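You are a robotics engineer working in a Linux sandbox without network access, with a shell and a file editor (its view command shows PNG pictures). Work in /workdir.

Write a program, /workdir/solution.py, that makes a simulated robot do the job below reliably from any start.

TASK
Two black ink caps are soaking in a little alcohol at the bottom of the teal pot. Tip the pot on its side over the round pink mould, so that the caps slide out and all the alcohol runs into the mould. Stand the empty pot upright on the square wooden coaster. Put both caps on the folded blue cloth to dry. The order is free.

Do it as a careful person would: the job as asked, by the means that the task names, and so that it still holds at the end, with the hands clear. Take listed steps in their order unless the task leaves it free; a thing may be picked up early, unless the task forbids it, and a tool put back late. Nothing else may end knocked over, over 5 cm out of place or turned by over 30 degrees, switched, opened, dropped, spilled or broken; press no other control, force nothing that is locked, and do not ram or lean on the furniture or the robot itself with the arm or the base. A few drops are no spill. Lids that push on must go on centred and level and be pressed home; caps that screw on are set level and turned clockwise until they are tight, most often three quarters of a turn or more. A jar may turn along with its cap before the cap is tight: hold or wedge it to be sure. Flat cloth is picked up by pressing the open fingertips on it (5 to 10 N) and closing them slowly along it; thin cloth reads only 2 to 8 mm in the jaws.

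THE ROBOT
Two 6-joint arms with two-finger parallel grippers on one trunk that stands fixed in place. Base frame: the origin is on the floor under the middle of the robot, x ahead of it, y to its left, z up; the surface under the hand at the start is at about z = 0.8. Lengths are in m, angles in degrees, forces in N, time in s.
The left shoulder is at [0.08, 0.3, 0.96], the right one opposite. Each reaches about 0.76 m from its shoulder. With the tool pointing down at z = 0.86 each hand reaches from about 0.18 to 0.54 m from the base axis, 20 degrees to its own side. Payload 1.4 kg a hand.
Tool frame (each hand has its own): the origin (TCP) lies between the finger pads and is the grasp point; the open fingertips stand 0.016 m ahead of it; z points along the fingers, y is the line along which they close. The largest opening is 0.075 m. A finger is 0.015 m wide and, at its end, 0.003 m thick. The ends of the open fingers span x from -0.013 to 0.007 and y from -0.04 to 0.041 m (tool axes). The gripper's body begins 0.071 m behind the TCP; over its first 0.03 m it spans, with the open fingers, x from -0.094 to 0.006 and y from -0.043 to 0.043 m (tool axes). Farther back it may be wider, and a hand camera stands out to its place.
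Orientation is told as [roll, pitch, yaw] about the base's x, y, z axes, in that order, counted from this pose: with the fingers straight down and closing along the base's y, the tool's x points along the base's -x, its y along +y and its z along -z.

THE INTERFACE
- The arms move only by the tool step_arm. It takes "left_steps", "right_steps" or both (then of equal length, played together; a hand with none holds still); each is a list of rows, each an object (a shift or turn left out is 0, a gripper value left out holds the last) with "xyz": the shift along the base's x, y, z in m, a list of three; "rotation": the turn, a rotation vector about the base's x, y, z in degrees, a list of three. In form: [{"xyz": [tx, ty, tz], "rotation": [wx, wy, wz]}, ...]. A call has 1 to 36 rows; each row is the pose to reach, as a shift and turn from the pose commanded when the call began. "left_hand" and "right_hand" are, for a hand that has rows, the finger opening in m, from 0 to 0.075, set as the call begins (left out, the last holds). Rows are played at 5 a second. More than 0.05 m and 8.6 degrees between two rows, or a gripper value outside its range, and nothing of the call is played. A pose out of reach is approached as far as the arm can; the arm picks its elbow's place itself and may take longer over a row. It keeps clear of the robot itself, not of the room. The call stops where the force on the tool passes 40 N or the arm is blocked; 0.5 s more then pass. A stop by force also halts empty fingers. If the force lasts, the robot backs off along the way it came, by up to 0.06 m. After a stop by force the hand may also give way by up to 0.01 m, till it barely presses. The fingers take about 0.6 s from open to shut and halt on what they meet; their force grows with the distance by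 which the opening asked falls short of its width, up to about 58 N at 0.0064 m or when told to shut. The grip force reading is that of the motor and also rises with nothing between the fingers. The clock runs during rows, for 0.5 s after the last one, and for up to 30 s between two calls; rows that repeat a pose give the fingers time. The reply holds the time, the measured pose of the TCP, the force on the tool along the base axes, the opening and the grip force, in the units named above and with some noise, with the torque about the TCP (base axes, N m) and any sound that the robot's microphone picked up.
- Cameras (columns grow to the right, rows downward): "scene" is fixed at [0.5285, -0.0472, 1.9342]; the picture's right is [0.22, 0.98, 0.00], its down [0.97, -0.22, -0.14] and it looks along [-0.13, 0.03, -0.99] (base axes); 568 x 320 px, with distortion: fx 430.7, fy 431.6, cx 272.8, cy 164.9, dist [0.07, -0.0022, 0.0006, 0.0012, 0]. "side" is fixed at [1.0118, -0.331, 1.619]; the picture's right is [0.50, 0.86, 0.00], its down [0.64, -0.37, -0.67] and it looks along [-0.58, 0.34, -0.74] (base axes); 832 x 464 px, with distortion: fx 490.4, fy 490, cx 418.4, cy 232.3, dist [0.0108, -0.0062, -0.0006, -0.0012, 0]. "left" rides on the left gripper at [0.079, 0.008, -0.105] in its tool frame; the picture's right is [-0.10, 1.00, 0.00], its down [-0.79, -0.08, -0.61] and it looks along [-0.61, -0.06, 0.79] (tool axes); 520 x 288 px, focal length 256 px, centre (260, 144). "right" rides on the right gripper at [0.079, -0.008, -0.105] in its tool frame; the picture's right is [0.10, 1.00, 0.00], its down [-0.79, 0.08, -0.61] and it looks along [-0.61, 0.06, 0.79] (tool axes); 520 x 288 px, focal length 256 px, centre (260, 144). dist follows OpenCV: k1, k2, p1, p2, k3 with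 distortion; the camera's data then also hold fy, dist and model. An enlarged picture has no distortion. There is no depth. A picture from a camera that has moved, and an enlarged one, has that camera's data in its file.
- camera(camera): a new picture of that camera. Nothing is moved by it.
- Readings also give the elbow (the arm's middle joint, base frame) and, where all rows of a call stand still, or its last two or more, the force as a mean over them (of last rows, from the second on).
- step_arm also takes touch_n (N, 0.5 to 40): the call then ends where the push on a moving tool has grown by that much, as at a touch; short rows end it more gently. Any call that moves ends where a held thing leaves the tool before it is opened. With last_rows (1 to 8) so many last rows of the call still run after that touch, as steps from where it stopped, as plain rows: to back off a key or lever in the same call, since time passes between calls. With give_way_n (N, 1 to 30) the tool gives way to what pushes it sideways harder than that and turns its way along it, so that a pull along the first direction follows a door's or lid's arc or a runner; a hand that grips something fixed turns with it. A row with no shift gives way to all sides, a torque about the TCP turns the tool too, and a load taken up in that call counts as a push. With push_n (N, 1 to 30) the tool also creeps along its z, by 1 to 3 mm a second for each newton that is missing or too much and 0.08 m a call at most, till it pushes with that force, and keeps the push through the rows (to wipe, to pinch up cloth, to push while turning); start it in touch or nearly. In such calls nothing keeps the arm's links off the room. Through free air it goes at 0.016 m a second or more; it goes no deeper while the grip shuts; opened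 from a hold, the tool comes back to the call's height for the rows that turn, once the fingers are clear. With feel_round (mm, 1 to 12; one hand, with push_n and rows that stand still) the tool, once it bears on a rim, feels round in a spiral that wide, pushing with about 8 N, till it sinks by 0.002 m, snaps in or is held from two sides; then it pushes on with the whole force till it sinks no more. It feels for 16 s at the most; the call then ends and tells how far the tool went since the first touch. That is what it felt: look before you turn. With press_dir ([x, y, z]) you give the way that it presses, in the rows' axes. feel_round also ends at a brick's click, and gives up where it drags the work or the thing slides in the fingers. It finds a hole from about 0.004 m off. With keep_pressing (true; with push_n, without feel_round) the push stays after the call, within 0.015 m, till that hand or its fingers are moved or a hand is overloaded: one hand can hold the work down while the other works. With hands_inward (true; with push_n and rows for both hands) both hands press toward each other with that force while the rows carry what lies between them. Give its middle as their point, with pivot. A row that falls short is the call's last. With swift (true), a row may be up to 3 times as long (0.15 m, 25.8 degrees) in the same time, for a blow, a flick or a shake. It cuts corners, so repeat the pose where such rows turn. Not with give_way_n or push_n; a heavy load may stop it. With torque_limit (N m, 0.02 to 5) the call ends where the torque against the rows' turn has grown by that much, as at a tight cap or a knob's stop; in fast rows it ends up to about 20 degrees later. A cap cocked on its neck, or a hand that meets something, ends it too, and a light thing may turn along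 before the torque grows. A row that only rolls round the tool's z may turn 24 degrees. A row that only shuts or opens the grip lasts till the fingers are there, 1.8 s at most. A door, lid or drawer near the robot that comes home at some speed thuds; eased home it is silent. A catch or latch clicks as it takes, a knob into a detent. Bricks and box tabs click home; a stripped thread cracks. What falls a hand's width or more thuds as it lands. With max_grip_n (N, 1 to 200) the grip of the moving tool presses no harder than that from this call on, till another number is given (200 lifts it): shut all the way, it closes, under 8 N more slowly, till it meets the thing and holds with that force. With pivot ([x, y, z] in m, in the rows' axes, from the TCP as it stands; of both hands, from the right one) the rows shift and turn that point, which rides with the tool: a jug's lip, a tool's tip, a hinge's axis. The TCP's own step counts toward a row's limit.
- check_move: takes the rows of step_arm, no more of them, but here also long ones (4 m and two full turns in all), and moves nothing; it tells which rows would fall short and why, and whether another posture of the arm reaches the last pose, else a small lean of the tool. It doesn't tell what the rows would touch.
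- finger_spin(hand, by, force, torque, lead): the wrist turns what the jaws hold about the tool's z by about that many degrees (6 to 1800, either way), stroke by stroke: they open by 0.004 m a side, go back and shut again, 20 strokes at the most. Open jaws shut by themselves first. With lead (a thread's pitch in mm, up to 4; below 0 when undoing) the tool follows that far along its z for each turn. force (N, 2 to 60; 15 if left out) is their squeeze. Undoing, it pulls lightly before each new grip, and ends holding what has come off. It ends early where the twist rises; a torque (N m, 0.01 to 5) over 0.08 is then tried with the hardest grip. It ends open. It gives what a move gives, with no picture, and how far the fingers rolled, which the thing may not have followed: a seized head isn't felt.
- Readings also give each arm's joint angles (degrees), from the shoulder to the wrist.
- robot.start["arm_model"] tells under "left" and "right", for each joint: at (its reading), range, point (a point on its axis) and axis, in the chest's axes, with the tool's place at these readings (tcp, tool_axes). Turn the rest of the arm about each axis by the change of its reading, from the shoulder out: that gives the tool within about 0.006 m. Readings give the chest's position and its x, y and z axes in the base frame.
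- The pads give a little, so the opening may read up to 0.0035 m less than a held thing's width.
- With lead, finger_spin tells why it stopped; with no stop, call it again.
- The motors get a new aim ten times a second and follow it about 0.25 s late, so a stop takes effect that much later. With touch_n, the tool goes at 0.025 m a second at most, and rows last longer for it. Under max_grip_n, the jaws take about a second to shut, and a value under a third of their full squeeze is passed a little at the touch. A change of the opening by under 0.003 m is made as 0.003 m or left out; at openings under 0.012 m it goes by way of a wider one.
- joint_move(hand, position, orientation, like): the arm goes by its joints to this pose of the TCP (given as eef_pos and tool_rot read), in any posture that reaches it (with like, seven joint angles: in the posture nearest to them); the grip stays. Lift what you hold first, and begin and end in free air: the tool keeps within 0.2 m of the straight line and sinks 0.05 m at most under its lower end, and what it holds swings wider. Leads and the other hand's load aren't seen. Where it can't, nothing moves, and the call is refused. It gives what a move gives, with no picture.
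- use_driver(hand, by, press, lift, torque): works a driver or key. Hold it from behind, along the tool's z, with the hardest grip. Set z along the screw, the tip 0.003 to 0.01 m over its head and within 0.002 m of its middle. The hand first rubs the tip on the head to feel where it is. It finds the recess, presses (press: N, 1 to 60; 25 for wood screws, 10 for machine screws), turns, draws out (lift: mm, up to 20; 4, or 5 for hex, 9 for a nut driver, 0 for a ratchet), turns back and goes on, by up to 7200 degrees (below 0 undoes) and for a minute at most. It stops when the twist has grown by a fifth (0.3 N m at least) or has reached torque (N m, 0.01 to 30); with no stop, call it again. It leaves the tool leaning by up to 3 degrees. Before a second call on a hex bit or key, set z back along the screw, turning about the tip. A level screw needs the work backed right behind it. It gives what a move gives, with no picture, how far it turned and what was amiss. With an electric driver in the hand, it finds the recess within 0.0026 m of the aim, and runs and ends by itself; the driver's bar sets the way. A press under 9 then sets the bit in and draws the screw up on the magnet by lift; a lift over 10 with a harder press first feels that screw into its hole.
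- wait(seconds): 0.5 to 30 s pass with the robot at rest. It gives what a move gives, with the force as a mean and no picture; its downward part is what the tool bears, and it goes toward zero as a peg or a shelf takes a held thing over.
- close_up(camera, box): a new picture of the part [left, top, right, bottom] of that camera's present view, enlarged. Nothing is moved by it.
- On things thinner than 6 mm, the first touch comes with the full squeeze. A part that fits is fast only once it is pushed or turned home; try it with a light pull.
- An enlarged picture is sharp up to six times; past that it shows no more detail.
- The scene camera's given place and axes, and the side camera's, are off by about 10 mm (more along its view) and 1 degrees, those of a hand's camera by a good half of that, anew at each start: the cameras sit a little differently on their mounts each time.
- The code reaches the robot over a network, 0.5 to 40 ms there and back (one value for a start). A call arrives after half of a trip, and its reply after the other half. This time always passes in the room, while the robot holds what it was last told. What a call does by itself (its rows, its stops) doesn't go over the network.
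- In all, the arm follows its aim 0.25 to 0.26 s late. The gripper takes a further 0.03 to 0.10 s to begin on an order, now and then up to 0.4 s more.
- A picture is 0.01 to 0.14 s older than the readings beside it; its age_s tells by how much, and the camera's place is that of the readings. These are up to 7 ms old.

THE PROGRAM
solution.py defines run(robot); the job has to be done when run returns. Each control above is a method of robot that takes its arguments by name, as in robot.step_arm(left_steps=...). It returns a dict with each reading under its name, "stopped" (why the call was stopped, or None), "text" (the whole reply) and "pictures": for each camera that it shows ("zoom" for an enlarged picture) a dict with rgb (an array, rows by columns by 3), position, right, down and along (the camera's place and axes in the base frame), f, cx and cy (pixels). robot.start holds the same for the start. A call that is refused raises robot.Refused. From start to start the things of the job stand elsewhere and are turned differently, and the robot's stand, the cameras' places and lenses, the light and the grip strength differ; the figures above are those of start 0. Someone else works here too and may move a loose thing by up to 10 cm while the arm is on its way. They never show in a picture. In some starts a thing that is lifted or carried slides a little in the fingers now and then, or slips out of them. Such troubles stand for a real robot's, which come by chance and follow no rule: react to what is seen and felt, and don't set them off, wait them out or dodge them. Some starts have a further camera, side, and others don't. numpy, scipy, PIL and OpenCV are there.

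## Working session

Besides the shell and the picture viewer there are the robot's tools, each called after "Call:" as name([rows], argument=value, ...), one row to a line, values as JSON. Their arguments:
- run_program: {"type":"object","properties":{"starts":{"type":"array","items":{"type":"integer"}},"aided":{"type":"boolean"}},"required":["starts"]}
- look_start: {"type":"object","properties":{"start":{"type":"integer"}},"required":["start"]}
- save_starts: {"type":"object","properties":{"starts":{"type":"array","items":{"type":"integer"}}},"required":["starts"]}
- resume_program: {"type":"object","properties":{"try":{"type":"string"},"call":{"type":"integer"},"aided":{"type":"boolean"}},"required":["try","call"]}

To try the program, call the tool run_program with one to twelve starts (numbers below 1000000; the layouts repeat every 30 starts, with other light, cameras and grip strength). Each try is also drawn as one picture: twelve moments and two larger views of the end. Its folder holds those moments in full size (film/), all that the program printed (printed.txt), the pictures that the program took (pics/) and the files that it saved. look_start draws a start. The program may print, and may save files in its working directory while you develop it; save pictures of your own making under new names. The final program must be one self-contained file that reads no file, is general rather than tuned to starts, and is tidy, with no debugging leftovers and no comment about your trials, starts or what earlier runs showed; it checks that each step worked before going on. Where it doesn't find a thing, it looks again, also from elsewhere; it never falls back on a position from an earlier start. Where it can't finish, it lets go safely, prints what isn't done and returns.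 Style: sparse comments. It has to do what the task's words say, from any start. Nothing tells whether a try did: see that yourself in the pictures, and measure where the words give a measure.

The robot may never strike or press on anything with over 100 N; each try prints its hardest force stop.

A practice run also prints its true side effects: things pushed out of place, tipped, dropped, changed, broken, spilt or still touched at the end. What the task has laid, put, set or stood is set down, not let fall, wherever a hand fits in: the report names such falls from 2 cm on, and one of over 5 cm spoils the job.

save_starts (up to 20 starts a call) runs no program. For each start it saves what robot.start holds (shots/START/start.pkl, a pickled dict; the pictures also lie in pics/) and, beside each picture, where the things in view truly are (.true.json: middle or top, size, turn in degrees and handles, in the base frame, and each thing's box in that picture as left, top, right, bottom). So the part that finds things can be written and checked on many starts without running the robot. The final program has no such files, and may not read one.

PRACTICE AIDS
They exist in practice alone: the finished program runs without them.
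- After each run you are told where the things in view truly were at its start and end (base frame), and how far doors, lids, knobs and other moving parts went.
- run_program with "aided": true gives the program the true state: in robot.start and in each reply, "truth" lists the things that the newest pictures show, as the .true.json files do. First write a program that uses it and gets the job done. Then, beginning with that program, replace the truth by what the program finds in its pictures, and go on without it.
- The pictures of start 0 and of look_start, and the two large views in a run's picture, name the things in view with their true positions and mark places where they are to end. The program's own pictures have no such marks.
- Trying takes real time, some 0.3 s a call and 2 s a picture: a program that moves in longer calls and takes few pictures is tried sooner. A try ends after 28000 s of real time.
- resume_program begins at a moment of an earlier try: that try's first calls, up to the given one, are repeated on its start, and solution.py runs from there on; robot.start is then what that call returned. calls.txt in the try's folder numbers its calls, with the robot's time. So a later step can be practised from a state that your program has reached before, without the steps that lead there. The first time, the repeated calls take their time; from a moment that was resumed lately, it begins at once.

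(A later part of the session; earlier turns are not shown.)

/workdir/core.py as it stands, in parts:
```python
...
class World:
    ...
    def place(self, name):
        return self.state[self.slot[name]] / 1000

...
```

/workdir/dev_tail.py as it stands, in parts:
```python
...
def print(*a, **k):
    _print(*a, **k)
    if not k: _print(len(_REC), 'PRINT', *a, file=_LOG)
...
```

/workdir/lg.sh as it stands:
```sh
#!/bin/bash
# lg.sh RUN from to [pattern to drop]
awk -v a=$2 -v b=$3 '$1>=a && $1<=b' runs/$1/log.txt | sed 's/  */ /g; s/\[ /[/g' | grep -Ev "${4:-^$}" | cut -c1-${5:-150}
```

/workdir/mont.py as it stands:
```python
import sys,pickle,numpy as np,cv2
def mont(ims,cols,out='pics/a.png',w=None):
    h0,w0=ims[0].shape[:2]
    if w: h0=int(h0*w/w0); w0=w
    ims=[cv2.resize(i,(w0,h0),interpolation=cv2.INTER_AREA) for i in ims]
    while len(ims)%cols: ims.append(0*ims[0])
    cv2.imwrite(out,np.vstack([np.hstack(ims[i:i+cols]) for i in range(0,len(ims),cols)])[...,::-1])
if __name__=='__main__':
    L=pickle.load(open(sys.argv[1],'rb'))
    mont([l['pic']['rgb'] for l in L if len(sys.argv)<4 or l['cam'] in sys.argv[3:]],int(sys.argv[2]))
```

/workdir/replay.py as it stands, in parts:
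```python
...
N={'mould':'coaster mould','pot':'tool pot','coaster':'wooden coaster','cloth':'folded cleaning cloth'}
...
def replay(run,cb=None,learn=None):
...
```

```bash
cd /workdir && ./lg.sh 011_start10 14 24 ' mv ' 170; ./lg.sh 011_start10 160 162 ' mv ' 170;  ./lg.sh 011_start4 268 274 ' mv ' 170; echo; grep -n "== cap\|PRINT\|grip\|caps \|hover\|STOP\|SOUND\|pick" runs/011_start8/log.txt | sed 's/  */ /g' | cut -c1-220
```

```text
14 look scene coaster:0.93[-15.2 -1.7] cloth:0.63[-1.2 -1.1] mould:0.94[-1.5 0.2] pot:0.91[-6.6 -1.9]
15 look side mould:0.98[-1.5 0.2] cloth:0.74[-1.2 -1.1] pot:0.86[-6.6 -1.9]
16 look left mould:0.85[-3.9 -0.3] pot:0.31[-6.5 -4. ]
17 tips left [0.1 0.1 0.1 1. 0.6 0.7 -5.8 -0. 2.4 -0.6 -0.4 0.4] [0.8 0.4 0.5 0.7 0.4 1.2 1.4 1.2 1.2 0.4 0.4 0.4]
20 look scene coaster:0.86[-14.4 -2.4] cloth:0.77[-3.1 -2.9] mould:0.31[-3.6 -0.6]
21 surprise cloth 1 True 0.54 [30.8 20.6 -15.8 -1.3 -7.1]
21 look side mould:0.89[-3.1 -0.2] cloth:0.54[9.8 0.6] coaster:0.99[-12. -2.7]
22 look right cloth:0.50[6.7 -1.1] mould:0.89[-1.8 1. ]
24 look scene cloth:0.76[3.4 -1.3] mould:0.78[-1.8 1.1] pot:0.32[-3.7 -2.6]
160 look left cloth:0.39[-1.9 7. ]
161 look scene cloth:0.56[-1.9 7. ]
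162 surprise cloth 0 True 0.69 [29.6 32.2 -29.3 -0.6 2.9]
162 look side cloth:0.69[-2. 6.6]
270 look left cloth:0.44[2.9 -0.9]
271 surprise cloth 0 True 0.35 [-26.5 -12.4 -39.4 -5.1 -0.8]
271 look scene 
272 look side cloth:0.64[2.9 -0.9]

54:50 grip True 67.5 35.4
170:159 grip True 66.1 35.7
204:187 caps mould ['[405, 128, 813, 344, 105] true 105 d [-6.5 -2.3 0.1]', '[447, 146, 814, 312, 105] true 105 d [-5.5 -3.3 0.6]'] of [[0.412, 0.13, 0.813], [0.453, 0.149, 0.813]]
205:187 == cap take 270.8
206:187 pick cost 4.3 room 7.1 w 0.011 [-25. 44. 80. 57. -0. -10.] zrow [0.02, 0.0, -1.0]
207:187 pick cost 7.4 room 3.9 w 0.011 [-26. 50. 70. 61. 1. 34.] zrow [0.02, 0.0, -1.0]
212:190 hover [405, 126, 813, 344, 105] true 105 d [-7. -3.8 0.1]
213:190 pick cost 4.3 room 7.2 w 0.011 [-26. 44. 80. 57. -0. -8.] zrow [0.02, 0.0, -1.0]
228:204 grip True 10.8 11.0
229:204 == cap lay 301.1
254:227 caps cloth ['[499, 367, 840, 40, 28] true 105 d [-3.8 -8.1 11. ]'] of [[0.503, 0.375, 0.829], [0.45, 0.149, 0.813]]
259:231 caps mould [] of [[0.503, 0.375, 0.829], [0.45, 0.149, 0.813]]
265:235 caps cloth ['[504, 368, 830, 34, 105] true 105 d [ 1.3 -6.8 0.6]'] of [[0.503, 0.375, 0.829], [0.45, 0.149, 0.813]]
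271:239 caps [0.5 0.2] ['[446, 144, 814, 312, 105] true 105 d [-3.6 -4.6 0.6]'] of [[0.503, 0.375, 0.829], [0.45, 0.149, 0.813]]
278:243 caps [0.4 0.1] ['[447, 144, 814, 312, 105] true 105 d [-2.6 -4.6 0.6]'] of [[0.503, 0.375, 0.829], [0.45, 0.149, 0.813]]
279:243 == cap take 380.8
280:243 pick cost 7.4 room 3.9 w 0.011 [-26. 50. 69. 62. 1. 34.] zrow [0.02, 0.0, -1.0]
285:246 hover [447, 144, 814, 310, 105] true 105 d [-3.1 -4.6 0.6]
286:246 pick cost 5.8 room 4.1 w 0.011 [-26. 50. 70. 61. 1. 31.] zrow [0.02, 0.0, -1.0]
298:257 grip True 12.0 6.8
299:257 == cap lay 407.4
327:282 caps cloth ['[505, 368, 830, 34, 105] true 105 d [ 2.1 -6.5 0.6]', '[450, 368, 829, -6, 105] true 105 d [ 2.6 -4.5 -0.4]'] of [[0.503, 0.375, 0.829], [0.447, 0.373, 0.829]]
332:286 PRINT Done.
```

```bash
cd /workdir && ./lg.sh 011_start8 224 243 ' mv ' 170; cat t14.py; cat t13.py; ls runs/011_start8/pics | head -5
```

```text
225 look left 
227 look left 
227 quality 0.94 [499, 367, 840, 40, 28] true 105 d [-3.8 -8.1 11. ]
227 caps cloth ['[499, 367, 840, 40, 28] true 105 d [-3.8 -8.1 11. ]'] of [[0.503, 0.375, 0.829], [0.45, 0.149, 0.813]]
229 look left 
231 look left cloth:0.31[-4.6 -5.2]
231 caps mould [] of [[0.503, 0.375, 0.829], [0.45, 0.149, 0.813]]
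233 look left cloth:0.45[-4.3 -5.7] mould:0.57[-4.1 -5.5]
235 look left cloth:0.49[-4.2 -5.8]
235 quality 0.93 [504, 368, 830, 34, 105] true 105 d [1.3 -6.8 0.6]
235 caps cloth ['[504, 368, 830, 34, 105] true 105 d [1.3 -6.8 0.6]'] of [[0.503, 0.375, 0.829], [0.45, 0.149, 0.813]]
237 look left mould:0.66[-4.1 -5.5]
239 look left mould:0.39[-4. -5.6] cloth:0.66[-3.5 -5.8]
239 quality 0.85 [446, 144, 814, 312, 105] true 105 d [-3.6 -4.6 0.6]
239 caps [0.5 0.2] ['[446, 144, 814, 312, 105] true 105 d [-3.6 -4.6 0.6]'] of [[0.503, 0.375, 0.829], [0.45, 0.149, 0.813]]
241 look left coaster:0.50[-15.2 -10.4] mould:0.81[-4.1 -5.5]
243 surprise mould 40 False 0.34 [6.8 5.5 -8.4 -1.8 0.2]
243 look left 
243 quality 0.85 [447, 144, 814, 312, 105] true 105 d [-2.6 -4.6 0.6]
243 caps [0.4 0.1] ['[447, 144, 814, 312, 105] true 105 d [-2.6 -4.6 0.6]'] of [[0.503, 0.375, 0.829], [0.45, 0.149, 0.813]]
243 == cap take 380.8
243 pick cost 7.4 room 3.9 w 0.011 [-26. 50. 69. 62. 1. 34.] zrow [0.02, 0.0, -1.0]
from replay import *
from mont import mont
D=pickle.load(open('capviews.pkl','rb')); ims=[]
def crop(v,p,img,S=130):
    c0=v.project(p); k=S/0.11/v.scale(p)
    return cv2.warpAffine(img,np.array([[k,0,S/2-k*c0[0]],[0,k,S/2-k*c0[1]]]),(S,S))
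for d,i,v,caps,L in D:
    for n in L:
        cs=[c for c in caps if gap(c['centre'],L[n][0])<0.08]
        if cs and gap(v.project(on_table(L[n][0])),(260,75))<70:
            p=on_table(L[n][0],0.01 if n=='mould' else 0.03)
            ims.append(np.vstack([crop(v,p,v.rgb),crop(v,p,np.dstack([(v.black*127+128).astype(np.uint8)]*3))]))
print(len(ims)); mont(ims[:36],12)
from replay import *
from mont import mont
import glob
D=[]
for d in sorted(glob.glob('runs/01[0-9]_*')):
  if not any(a in d for a in sys.argv[1:]): continue
  def cb(w,i,c,v,seen,T,o):
    caps=[t for t in o['truth'] if t['name']=='ink bottle cap' and t['centre'][2]<0.85 and gap(t['centre'],T['tool pot']['centre'])>0.04]
    if c=='left' and caps and i<226 and w.reading['left_gripper_width']>0.07 and not w.lifted and v.camera.p[2]<1.13:
        D.append((d[5:],i,v,caps,{n:(w.place(n),w.place(n)-T[N[n]]['centre'][:2]) for n in('mould','cloth')}))
  replay(d[5:],cb)
pickle.dump(D,open('capviews.pkl','wb')); print(len(D))
000_left.json
000_left.png
000_right.json
000_right.png
000_scene.json
```

```bash
cd /workdir && cat replay.py mont.py; cat > t19.py <<'E'
from replay import *
from mont import mont
ims=[]
want=[int(x) for x in sys.argv[2:]]
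def cb(w,i,c,v,seen,T,o):
    if i in want:
        print(i,w.place('mould'),T[N['mould']]['centre'])
        ims.append(v.rgb); ims.append(np.dstack([(v.black*127+128).astype(np.uint8)]*3))
replay(sys.argv[1],cb)
mont(ims,2)
E
python3 t19.py 011_start8 229 231 227 | tail -5
```

```text
import pickle,sys
from core import *
np.set_printoptions(precision=1, suppress=True, linewidth=220)
N={'mould':'coaster mould','pot':'tool pot','coaster':'wooden coaster','cloth':'folded cleaning cloth'}
class Rb:
    def camera(s,camera): return s.o
def replay(run,cb=None,learn=None):
    st,R=pickle.load(open(f'runs/{run}/rec.pkl','rb')); rb=Rb(); rb.start=st; w=World(rb); T={t['name']:t for t in st.get('truth') or []}
    if learn:
        f=w._learn
        def g(n,fit,sg,moved): learn(w,w.i,w.cam,n,fit,sg,moved); return f(n,fit,sg,moved)
        w._learn=g
    for i,(n,k,o) in enumerate(R,1):
        T.update({t['name']:t for t in o.get('truth') or []})
        if n!='camera':
            w.reading={**w.reading,**o}; held=any(0.06<o[h+'_gripper_width']<0.072 for h in SIDES)
            if w.lifted and not held: w.put('pot',T['tool pot']['centre'])
            w.lifted={'pot'} if held else set(); continue
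        rb.o=o; c=k['camera']; w.i=i; w.cam=c
        if '_cam' in o:
            v,seen=w.look(c)
            if cb: cb(w,i,c,v,seen,T,o)
        elif w.reading[c+'_gripper_width']>0.073: w.sight_fingertips(c)
    return w
if __name__=='__main__':
    S={}
    def learn(w,i,c,n,fit,sg,moved):
        v=w._innovation(*sg); u=w._surprise(*v); S.setdefault((c in SIDES,n),[]).append(u)
        if n in w.known and (u>12 or moved): print('  ',i,c,n,'u',round(u),moved,'cov',round(fit.cover,2),v[0],np.sqrt(np.diag(v[2])))
    for run in sys.argv[1:]:
        E=[]
        w=replay(run,lambda w,i,c,v,seen,T,o:E.append([(w.place(n)-T[N[n]]['centre'][:2])*1000 for n in('mould','coaster','cloth')]) if len(w.known)==4 else 0,learn)
        print(run,np.array(E)[[0,len(E)//2,-1]].reshape(3,-1).round().astype(int).tolist())
    for k,v in S.items(): print(k,len(v),np.percentile(v,[50,90]))
import sys,pickle,numpy as np,cv2
def mont(ims,cols,out='pics/a.png',w=None):
    h0,w0=ims[0].shape[:2]
    if w: h0=int(h0*w/w0); w0=w
    ims=[cv2.resize(i,(w0,h0),interpolation=cv2.INTER_AREA) for i in ims]
    while len(ims)%cols: ims.append(0*ims[0])
    cv2.imwrite(out,np.vstack([np.hstack(ims[i:i+cols]) for i in range(0,len(ims),cols)])[...,::-1])
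if __name__=='__main__':
    L=pickle.load(open(sys.argv[1],'rb'))
    mont([l['pic']['rgb'] for l in L if len(sys.argv)<4 or l['cam'] in sys.argv[3:]],int(sys.argv[2]))
227 [0.4 0.1] [0.437, 0.124, 0.807]
229 [0.4 0.1] [0.437, 0.124, 0.807]
231 [0.4 0.1] [0.437, 0.124, 0.807]
```

View /workdir/pics/a.png

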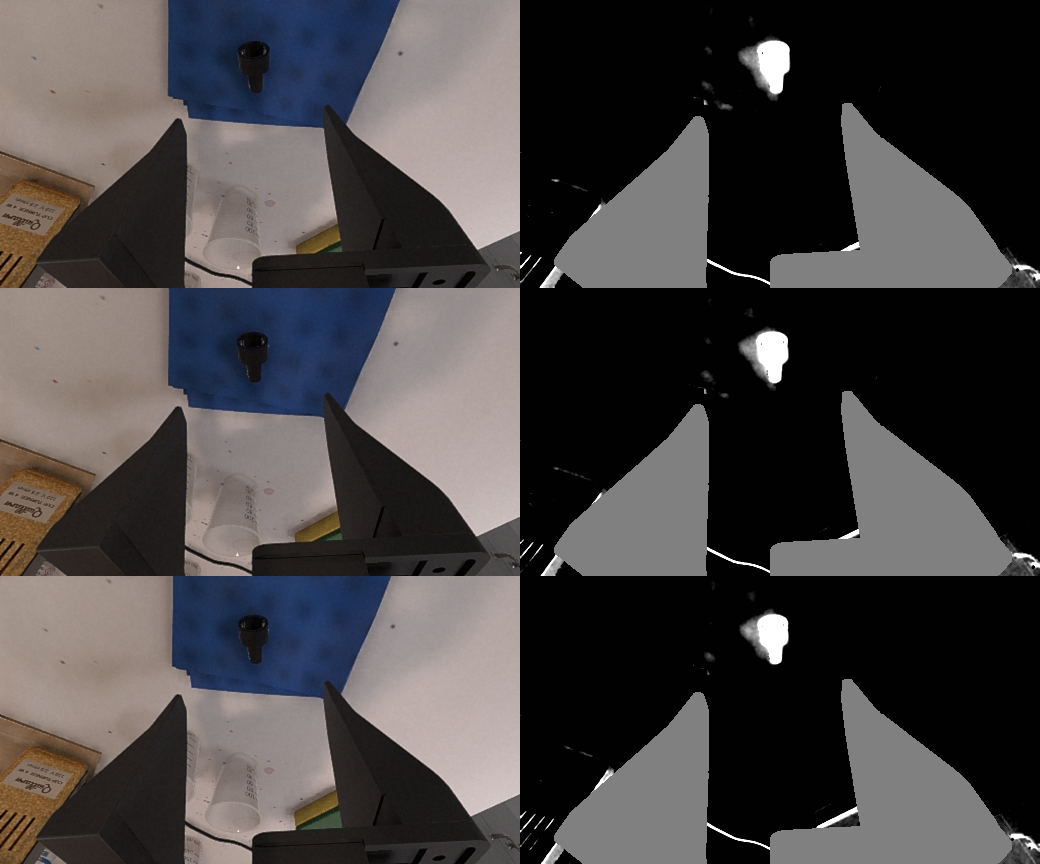

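```bash
cd /workdir && ./lg.sh 011_start8 220 238 'look|qual|caps' 170; python3 - <<'E'
import pickle
st,R=pickle.load(open('/workdir/runs/011_start8/rec.pkl','rb'))
for i in (224,226,228,230,232):
    n,k,o=R[i-1]; print(i,n,len(k['left_steps']),o['time_s'],o['left_joint angles'],o['stopped']); print('   ',[l for l in o['text'].split('\n') if not l.startswith(('left_','right_','time','chest'))][:3])
E
grep -h " mv " runs/01[01]_*/log.txt | sed 's/  */ /g; s/\[ /[/g' | python3 -c "
import sys,re,numpy as np
for l in sys.stdin:
    m=re.search(r'err \[(.*?)\] ([\d.]+)',l)
    e=np.linalg.norm([float(x) for x in m[1].split()])
    if (e>32 or float(m[2])>9) and int(l.split()[0])<300: print(l[:130].strip())
"
```

```text
220 mv l 1 [499.6 370.8 840.5] err [-7. -1.7 -11. ] 1.8 q [12 58 51 74 -1 -25] w 24.8 F [-1.2, -1.0, -1.1]
221 mv l 1 [508.5 373.4 866.6] err [1.8 0.6 0.2] 0.4 q [12 58 45 78 -1 -25] w 24.8 F [0.7, 0.3, -0.7]
222 mv l 1 [505.9 373.1 879.7] err [-0.9 0. -1.8] 0.6 q [12 58 41 82 -1 -25] w 24.8 F [-1.1, -0.6, -1.4]
223 mv l 6 [506.2 373. 882.1] err [0.3 -0.1 2.4] 0.2 q [12 58 41 82 -1 -25] w 75.0 F [-1.4, -1.0, -1.8]
224 mv l 9 [507.5 372.8 908. ] err [75.5 -4.9 -61.3] 76.8 q [12 59 34 88 -1 -25] w 75.0 F [0.8, 0.1, 0.0]
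226 mv l 7 [506. 372.9 908.2] err [68.8 24.8 -61.1] 24.6 q [12 58 34 88 -1 -25] w 75.0 F [3.8, -0.3, -0.3]
228 mv l 9 [503.5 372.5 911.6] err [77.3 234.1 -7. ] 106.6 q [12 58 34 89 -1 -25] w 75.0 F [3.1, 0.6, -0.2]
230 mv l 6 [502.5 372.3 921.1] err [88.5 259.9 2.4] 16.7 q [12 55 36 87 -1 -25] w 75.0 F [6.9, 0.9, 0.5]
232 mv l 10 [434.9 378.5 972. ] err [1.7 -0.2 2.7] 1.2 q [6 25 75 73 3 45] w 75.0 F [4.9, 0.7, 2.3]
234 mv l 12 [437.2 348.6 969.8] err [-1.5 0.1 0.4] 1.5 q [14 25 77 72 -3 -45] w 75.0 F [4.6, 0.2, 1.5]
236 mv l 12 [401.7 281.7 993.6] err [0.6 0.2 -0.5] 1.4 q [-10 15 84 74 3 49] w 75.0 F [4.4, -0.5, 0.2]
238 mv l 12 [389.5 228. 994.8] err [-2.1 0.3 0.8] 1.6 q [-5 15 84 75 -3 -45] w 75.0 F [-0.1, -0.3, -0.7]
224 step_arm 19 329.6 [-13.6, 58.5, 0.0, 33.8, 87.7, 87.2, 28.7] None
    ['left hand out of reach, approached as far as the arm can: row 2 (row 2: joint 4 at its end (1 is at the shoulder); short by 0.022 m and 0.0 degrees)', "left joints allow a turn about the tool's z of: [0.0, -90.0]"]
226 step_arm 9 330.6 [-13.6, 58.5, 0.0, 33.8, 88.0, 87.2, 28.7] None
    ['left hand out of reach, approached as far as the arm can: row 1 (row 1: joint 4 at its end (1 is at the shoulder); short by 0.015 m and 0.0 degrees)', "left joints allow a turn about the tool's z of: [0.0, -90.0]"]
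228 step_arm 25 337.8 [-13.7, 58.1, 0.0, 33.8, 88.7, 87.2, 28.7] None
    ['left hand out of reach, approached as far as the arm can: row 1 (row 1: joint 4 at its end (1 is at the shoulder); short by 0.01 m and 0.0 degrees)', "left joints allow a turn about the tool's z of: [10.0, -90.0]"]
230 step_arm 15 338.9 [-13.7, 55.5, 0.0, 36.4, 87.4, 87.2, 28.7] None
    ['left hand out of reach, approached as far as the arm can: row 1 (row 1: joint 4 at its end (1 is at the shoulder); short by 0.009 m and 0.0 degrees)', "left joints allow a turn about the tool's z of: [10.0, -90.0]"]
232 step_arm 20 343.8 [-7.5, 25.3, 0.0, 75.5, 72.8, 91.2, -41.3] None
    ["left joints allow a turn about the tool's z of: [70.0, -170.0]"]
213 mv l 1 [487.4 376.3 868.8] err [5.8 3.4 -34.8] 0.9 q [11 41 73 58 1 -9] w 25.9 F [-3.5, -2.7, 6.4]
109 mv r 3 [559.7 39.7 936.9] err [0.3 -2. 16.3] 17.4 q [33 65 19 65 16 -61] w 67.5 F [-5.4, -2.8, -1.1]
224 mv l 9 [507.5 372.8 908. ] err [75.5 -4.9 -61.3] 76.8 q [12 59 34 88 -1 -25] w 75.0 F [0.8, 0.1, 0.0]
226 mv l 7 [506. 372.9 908.2] err [68.8 24.8 -61.1] 24.6 q [12 58 34 88 -1 -25] w 75.0 F [3.8, -0.3, -0.3]
228 mv l 9 [503.5 372.5 911.6] err [77.3 234.1 -7. ] 106.6 q [12 58 34 89 -1 -25] w 75.0 F [3.1, 0.6, -0.2]
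230 mv l 6 [502.5 372.3 921.1] err [88.5 259.9 2.4] 16.7 q [12 55 36 87 -1 -25] w 75.0 F [6.9, 0.9, 0.5]
```

```bash
cd /workdir && python3 - <<'E'
import pickle,glob
for d in sorted(glob.glob('runs/01[01]_*')):
    st,R=pickle.load(open(d+'/rec.pkl','rb'))
    for i,(n,k,o) in enumerate(R[:400],1):
        for l in o['text'].split('\n'):
            if n=='step_arm' and not l.startswith(('left_','right_','time','chest','left joints allow','right joints allow','stopped in')) and l.strip(): print(d[5:],i,len(k.get('left_steps') or k['right_steps']),l[:200])
E
grep -l "^109 *mv r 3 \[559.7" runs/01[01]*/log.txt
```

```text
010_start0 329 3 right hand out of reach, approached as far as the arm can: row 1 (row 1: joint 5, 6 at its end (1 is at the shoulder); short by 0.004 m and 4.0 degrees)
010_start0 332 4 right hand out of reach, approached as far as the arm can: row 1 (row 1: joint 5, 6 at its end (1 is at the shoulder); short by 0.005 m and 3.0 degrees)
010_start0 335 5 right hand out of reach, approached as far as the arm can: row 1 (row 1: joint 5, 6 at its end (1 is at the shoulder); short by 0.003 m and 4.0 degrees)
010_start0 339 12 right hand out of reach, approached as far as the arm can: row 10 (row 10: the arm can't take that pose from this posture; short by 0.002 m and 4.0 degrees)
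011_start10 247 4 stops so far: 1
011_start10 249 5 stops so far: 1
011_start10 250 7 stops so far: 1
011_start10 251 7 stops so far: 1
011_start10 252 8 stops so far: 1
011_start10 253 8 stops so far: 1
011_start10 254 22 stops so far: 1
011_start10 257 25 stops so far: 1
011_start10 259 22 stops so far: 1
011_start10 261 14 stops so far: 1
011_start10 263 24 stops so far: 1
011_start10 265 24 stops so far: 1
011_start10 267 24 stops so far: 1
011_start10 269 24 stops so far: 1
011_start10 271 22 stops so far: 1
011_start10 273 25 stops so far: 1
011_start10 274 3 stops so far: 1
011_start10 276 8 stops so far: 1
011_start10 277 4 stops so far: 1
011_start10 278 5 stops so far: 1
011_start10 279 6 stops so far: 1
011_start10 280 3 stops so far: 1
011_start10 281 3 stops so far: 1
011_start10 282 3 stops so far: 1
011_start10 283 3 stops so far: 1
011_start10 284 3 stops so far: 1
011_start10 285 4 stops so far: 1
011_start10 286 4 stops so far: 1
011_start10 287 5 stops so far: 2
011_start10 289 5 stops so far: 2
011_start10 290 7 stops so far: 2
011_start10 291 7 stops so far: 2
011_start10 292 8 stops so far: 2
011_start10 293 8 stops so far: 2
011_start10 294 22 stops so far: 2
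011_start10 297 25 stops so far: 2
011_start10 299 22 stops so far: 2
011_start10 301 14 stops so far: 2
011_start10 303 24 stops so far: 2
011_start10 305 24 stops so far: 2
011_start10 307 24 stops so far: 2
011_start10 309 24 stops so far: 2
011_start10 311 22 stops so far: 2
011_start10 313 25 stops so far: 2
011_start10 314 3 stops so far: 2
011_start10 316 8 stops so far: 2
011_start10 317 4 stops so far: 2
011_start10 318 4 stops so far: 2
011_start10 319 5 stops so far: 2
011_start10 320 3 stops so far: 2
011_start10 321 3 stops so far: 2
011_start10 322 3 stops so far: 2
011_start10 323 3 stops so far: 2
011_start10 324 3 stops so far: 2
011_start10 325 4 stops so far: 2
011_start10 326 5 stops so far: 2
011_start10 327 5 stops so far: 2
011_start10 328 6 stops so far: 2
011_start10 329 6 stops so far: 2
011_start10 330 3 stops so far: 2
011_start10 331 3 stops so far: 3
011_start10 333 5 stops so far: 3
011_start10 334 7 stops so far: 3
011_start10 335 7 stops so far: 3
011_start10 336 8 stops so far: 3
011_start10 337 8 stops so far: 3
011_start10 338 23 stops so far: 3
011_start10 341 25 stops so far: 3
011_start10 343 22 stops so far: 3
011_start10 345 14 stops so far: 3
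011_start10 347 24 stops so far: 3
011_start10 349 24 stops so far: 3
011_start10 351 24 stops so far: 3
011_start10 353 24 stops so far: 3
011_start10 355 22 stops so far: 3
011_start10 357 25 stops so far: 3
011_start10 358 3 stops so far: 3
011_start10 360 8 stops so far: 3
011_start10 361 4 stops so far: 3
011_start10 362 5 stops so far: 3
011_start10 363 4 stops so far: 3
011_start10 364 3 stops so far: 3
011_start10 365 3 stops so far: 3
011_start10 366 4 stops so far: 3
011_start10 367 4 stops so far: 3
011_start10 368 5 stops so far: 3
011_start10 369 5 stops so far: 3
011_start10 370 3 stops so far: 3
011_start10 371 3 stops so far: 3
011_start10 372 3 stops so far: 3
011_start10 373 3 stops so far: 3
011_start10 374 8 stops so far: 3
011_start10 376 5 stops so far: 3
011_start10 377 8 stops so far: 3
011_start10 378 12 stops so far: 3
011_start10 379 3 stops so far: 3
011_start10 380 8 stops so far: 3
011_start10 381 8 stops so far: 3
011_start10 382 24 stops so far: 3
011_start10 385 25 stops so far: 3
011_start10 387 22 stops so far: 3
011_start10 389 14 stops so far: 3
011_start10 391 24 stops so far: 3
011_start10 393 24 stops so far: 3
011_start10 395 24 stops so far: 3
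011_start10 397 24 stops so far: 3
011_start10 399 24 stops so far: 3
011_start7 106 8 right hand out of reach, approached as far as the arm can: row 6 (row 6: the arm can't take that pose from this posture; short by 0.002 m and 3.0 degrees)
011_start7 109 12 right hand out of reach, approached as far as the arm can: row 6 (row 6: the arm can't take that pose from this posture; short by 0.005 m and 2.0 degrees)
011_start8 224 19 left hand out of reach, approached as far as the arm can: row 2 (row 2: joint 4 at its end (1 is at the shoulder); short by 0.022 m and 0.0 degrees)
011_start8 226 9 left hand out of reach, approached as far as the arm can: row 1 (row 1: joint 4 at its end (1 is at the shoulder); short by 0.015 m and 0.0 degrees)
011_start8 228 25 left hand out of reach, approached as far as the arm can: row 1 (row 1: joint 4 at its end (1 is at the shoulder); short by 0.01 m and 0.0 degrees)
011_start8 230 15 left hand out of reach, approached as far as the arm can: row 1 (row 1: joint 4 at its end (1 is at the shoulder); short by 0.009 m and 0.0 degrees)
runs/011_start7/log.txt
```

```bash
cd /workdir && ./lg.sh 011_start7 64 116 'look' 175 | cut -c1-175
```

```text
64 mv r 1 [552.6 44.7 881. ] err [-4.3 -0.2 -7.7] 1.7 q [27 59 48 41 41 -56] w 67.5 F [3.4, 1.6, -3.9]
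65 mv r 1 [556.6 45.3 888.7] err [-0.2 0.5 0. ] 0.4 q [27 58 47 41 40 -56] w 67.5 F [4.5, 0.7, -2.8]
66 mv r 1 [556.1 43.4 891.1] err [-0.5 0.3 -0.1] 1.2 q [31 57 47 44 27 -62] w 67.5 F [1.5, 0.7, -3.9]
70 hold True p [-0. 0.6 55.7] r [0.9 1.2 0.4] tilt 29.5 (30, array([5.3, 13.5, 3.5]), [0.816, 0.927])
71 mv r 1 [554.4 42.5 888.1] err [0.8 0.3 7.5] 1.3 q [35 55 50 44 14 -65] w 67.5 F [4.6, 2.7, -2.3]
72 mv r 1 [554.6 42.4 886.2] err [1. 0.2 5.6] 0.8 q [35 55 50 43 13 -65] w 67.5 F [4.7, 2.9, -1.6]
73 mv r 1 [552.7 41.6 881.9] err [-0.9 -0.7 1.3] 0.2 q [35 55 51 43 13 -64] w 67.5 F [-4.1, -3.0, -2.3]
74 mv r 1 [550.6 45.4 879.2] err [-0.5 1.8 7.7] 1.0 q [39 56 50 43 1 -67] w 67.5 F [-1.9, -1.3, -1.1]
78 hold True p [0.2 0.6 56.5] r [0.4 0.4 0.8] tilt 53.9 (54, array([5.8, 11.7, 2.5]), [0.806, 0.925])
79 mv r 1 [550.2 44.8 870. ] err [-0.7 0.5 -1.9] 0.4 q [39 57 50 43 1 -67] w 67.5 F [-3.0, -2.7, -1.4]
80 mv r 1 [549. 46.8 865. ] err [0. -0.2 -2.1] 0.7 q [41 59 50 42 -8 -70] w 67.5 F [-4.5, -4.7, -2.2]
81 mv r 1 [548.5 51.4 860.8] err [0.7 1.1 -0.8] 0.8 q [44 61 48 43 -15 -73] w 67.5 F [-5.2, -6.1, -1.8]
82 hold True p [-0. 0.4 56.1] r [1. 1.8 0.9] tilt 70.8 (71, array([4.7, 12.8, 2.8]), [0.796, 0.908])
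83 mv r 1 [549.1 54.9 861.2] err [1.5 1. 1.2] 0.8 q [46 65 42 47 -22 -77] w 67.5 F [2.3, 1.2, -0.9]
84 mv r 1 [546.7 58.4 859.8] err [0.8 1. -0.1] 0.6 q [47 68 38 49 -28 -79] w 67.5 F [-4.3, -4.4, -1.3]
85 hold True p [0.1 0.8 56. ] r [0.9 1.9 1. ] tilt 85.4 (86, array([5.2, 13.7, 2.8]), [0.807, 0.906])
86 mv r 1 [544.7 61.5 859.9] err [1.1 0.8 0.5] 0.3 q [49 71 36 49 -35 -82] w 67.5 F [-2.4, -3.2, -0.5]
87 mv r 1 [542.5 66.3 862.1] err [0.6 -0.3 -0.2] 0.8 q [51 72 36 48 -41 -90] w 67.5 F [-1.2, -0.4, -0.4]
88 hold True p [0.2 0.4 56.2] r [0.9 1.6 1.1] tilt 102.1 (103, array([3.9, 13.1, 2.4]), [0.809, 0.919])
89 mv r 1 [540.4 72. 860.3] err [0.4 -0.5 -4.6] 0.7 q [52 77 31 51 -47 -98] w 67.5 F [-4.4, -6.7, -1.8]
90 mv r 1 [539.8 72.4 860.7] err [-0.1 -0.2 -4.2] 0.5 q [52 76 33 50 -48 -98] w 67.5 F [1.9, 0.6, -2.0]
91 mv r 1 [539. 71.1 860.1] err [-0.9 -1.5 -4.8] 1.0 q [52 76 33 51 -48 -98] w 67.5 F [-1.1, -2.8, -3.1]
92 mv r 1 [539.2 76.3 868.8] err [1.4 1. -2.2] 1.0 q [53 75 35 48 -51 -101] w 67.5 F [4.5, 5.5, -3.2]
93 hold True p [-0.5 0.4 56. ] r [0.5 6.4 1.1] tilt 109.5 (110, array([4.1, 12.9, 2.6]), [0.814, 0.93])
94 mv r 1 [538.5 75.4 879.7] err [1. 0.2 1.1] 0.7 q [54 75 37 44 -57 -103] w 67.5 F [2.3, 4.9, -3.1]
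95 mv r 1 [535.5 77.1 885.7] err [0.2 0.3 1.1] 0.4 q [54 74 39 41 -60 -105] w 67.5 F [-0.4, -1.8, -3.1]
96 mv r 1 [533.6 79.5 898.3] err [0.4 0.8 10. ] 1.1 q [55 75 39 40 -65 -107] w 67.5 F [-2.6, -5.9, -2.1]
97 hold True p [0.3 0.6 56. ] r [0.1 7.9 1. ] tilt 121.7 (124, array([3.7, 12.2, 2.3]), [0.845, 0.967])
98 mv r 1 [533.2 77.8 890.4] err [-0.5 -0.7 0.1] 0.3 q [55 74 42 36 -66 -109] w 67.5 F [-2.0, -6.6, -1.2]
99 mv r 1 [534.3 80.9 892.3] err [2.4 0.3 2.4] 0.6 q [55 80 31 44 -70 -112] w 67.5 F [-2.4, -7.0, -0.1]
101 mv r 1 [532.2 79.8 894. ] err [0.3 -0.8 -5.9] 0.7 q [55 81 29 47 -70 -111] w 67.5 F [-0.6, -2.8, -2.1]
102 mv r 1 [531.6 80.5 893. ] err [-0.3 -0.1 -6.9] 1.0 q [55 80 31 45 -70 -112] w 67.5 F [0.9, 0.4, -3.9]
103 mv r 1 [531.3 80.3 897.4] err [-0.5 -0.3 -2.5] 0.5 q [55 80 30 46 -70 -111] w 67.5 F [2.2, 3.6, -4.0]
104 == right 151.1
105 mv r 3 [534.4 74.9 896.8] err [-4.4 1.6 -1.1] 1.3 q [54 75 37 44 -63 -104] w 67.5 F [0.6, 2.7, -4.4]
106 mv r 3 [544.8 65.7 919.5] err [-0.4 2.3 25.2] 2.4 q [52 77 18 61 -50 -91] w 67.5 F [-3.6, -4.0, 0.5]
107 mv r 3 [545.2 45.5 869.3] err [-5.5 -4.9 -22.8] 2.9 q [47 78 16 66 -29 -75] w 67.5 F [1.9, 2.1, -3.7]
108 mv r 3 [554.5 39.9 902.3] err [0.2 -0.6 -0.3] 1.4 q [40 72 14 68 -7 -65] w 67.5 F [0.8, 0.5, -4.1]
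109 mv r 3 [559.7 39.7 936.9] err [0.3 -2. 16.3] 17.4 q [33 65 19 65 16 -61] w 67.5 F [-5.4, -2.8, -1.1]
110 mv r 1 [556.6 42. 897.3] err [-0.3 -2.6 -16.7] 2.6 q [25 72 19 60 47 -51] w 67.5 F [4.4, 2.4, -2.5]
111 mv l 3 [279. 450.5 1020.8] err [-1. 0.5 0.8] 0.2 q [49 -10 107 77 -37 102] w 75.0 F [0.6, 1.4, 1.1]
111 == carry 164.8
112 mv r 1 [556.2 41.1 919.3] err [0.2 0.3 9.4] 0.7 q [25 64 31 53 48 -51] w 67.5 F [-16.8, -5.5, -4.5]
113 mv r 1 [554.9 41.1 909.1] err [-1.1 0.4 -0.8] 0.4 q [25 62 37 49 48 -50] w 67.5 F [-10.1, -2.5, -4.2]
114 mv r 1 [548.7 -36.7 903.1] err [-1.6 1.6 -6.8] 1.2 q [21 37 86 12 34 -28] w 67.5 F [5.8, 1.7, -2.1]
115 mv r 1 [544.1 -115.5 910.3] err [-0.7 1.9 0.3] 1.4 q [17 24 106 -4 15 -12] w 67.5 F [4.0, 1.2, -2.5]
116 mv r 1 [541. -175.8 911. ] err [0.3 1.1 1.1] 1.1 q [15 19 114 -9 0 -1] w 67.5 F [4.5, 2.0, -2.3]
```

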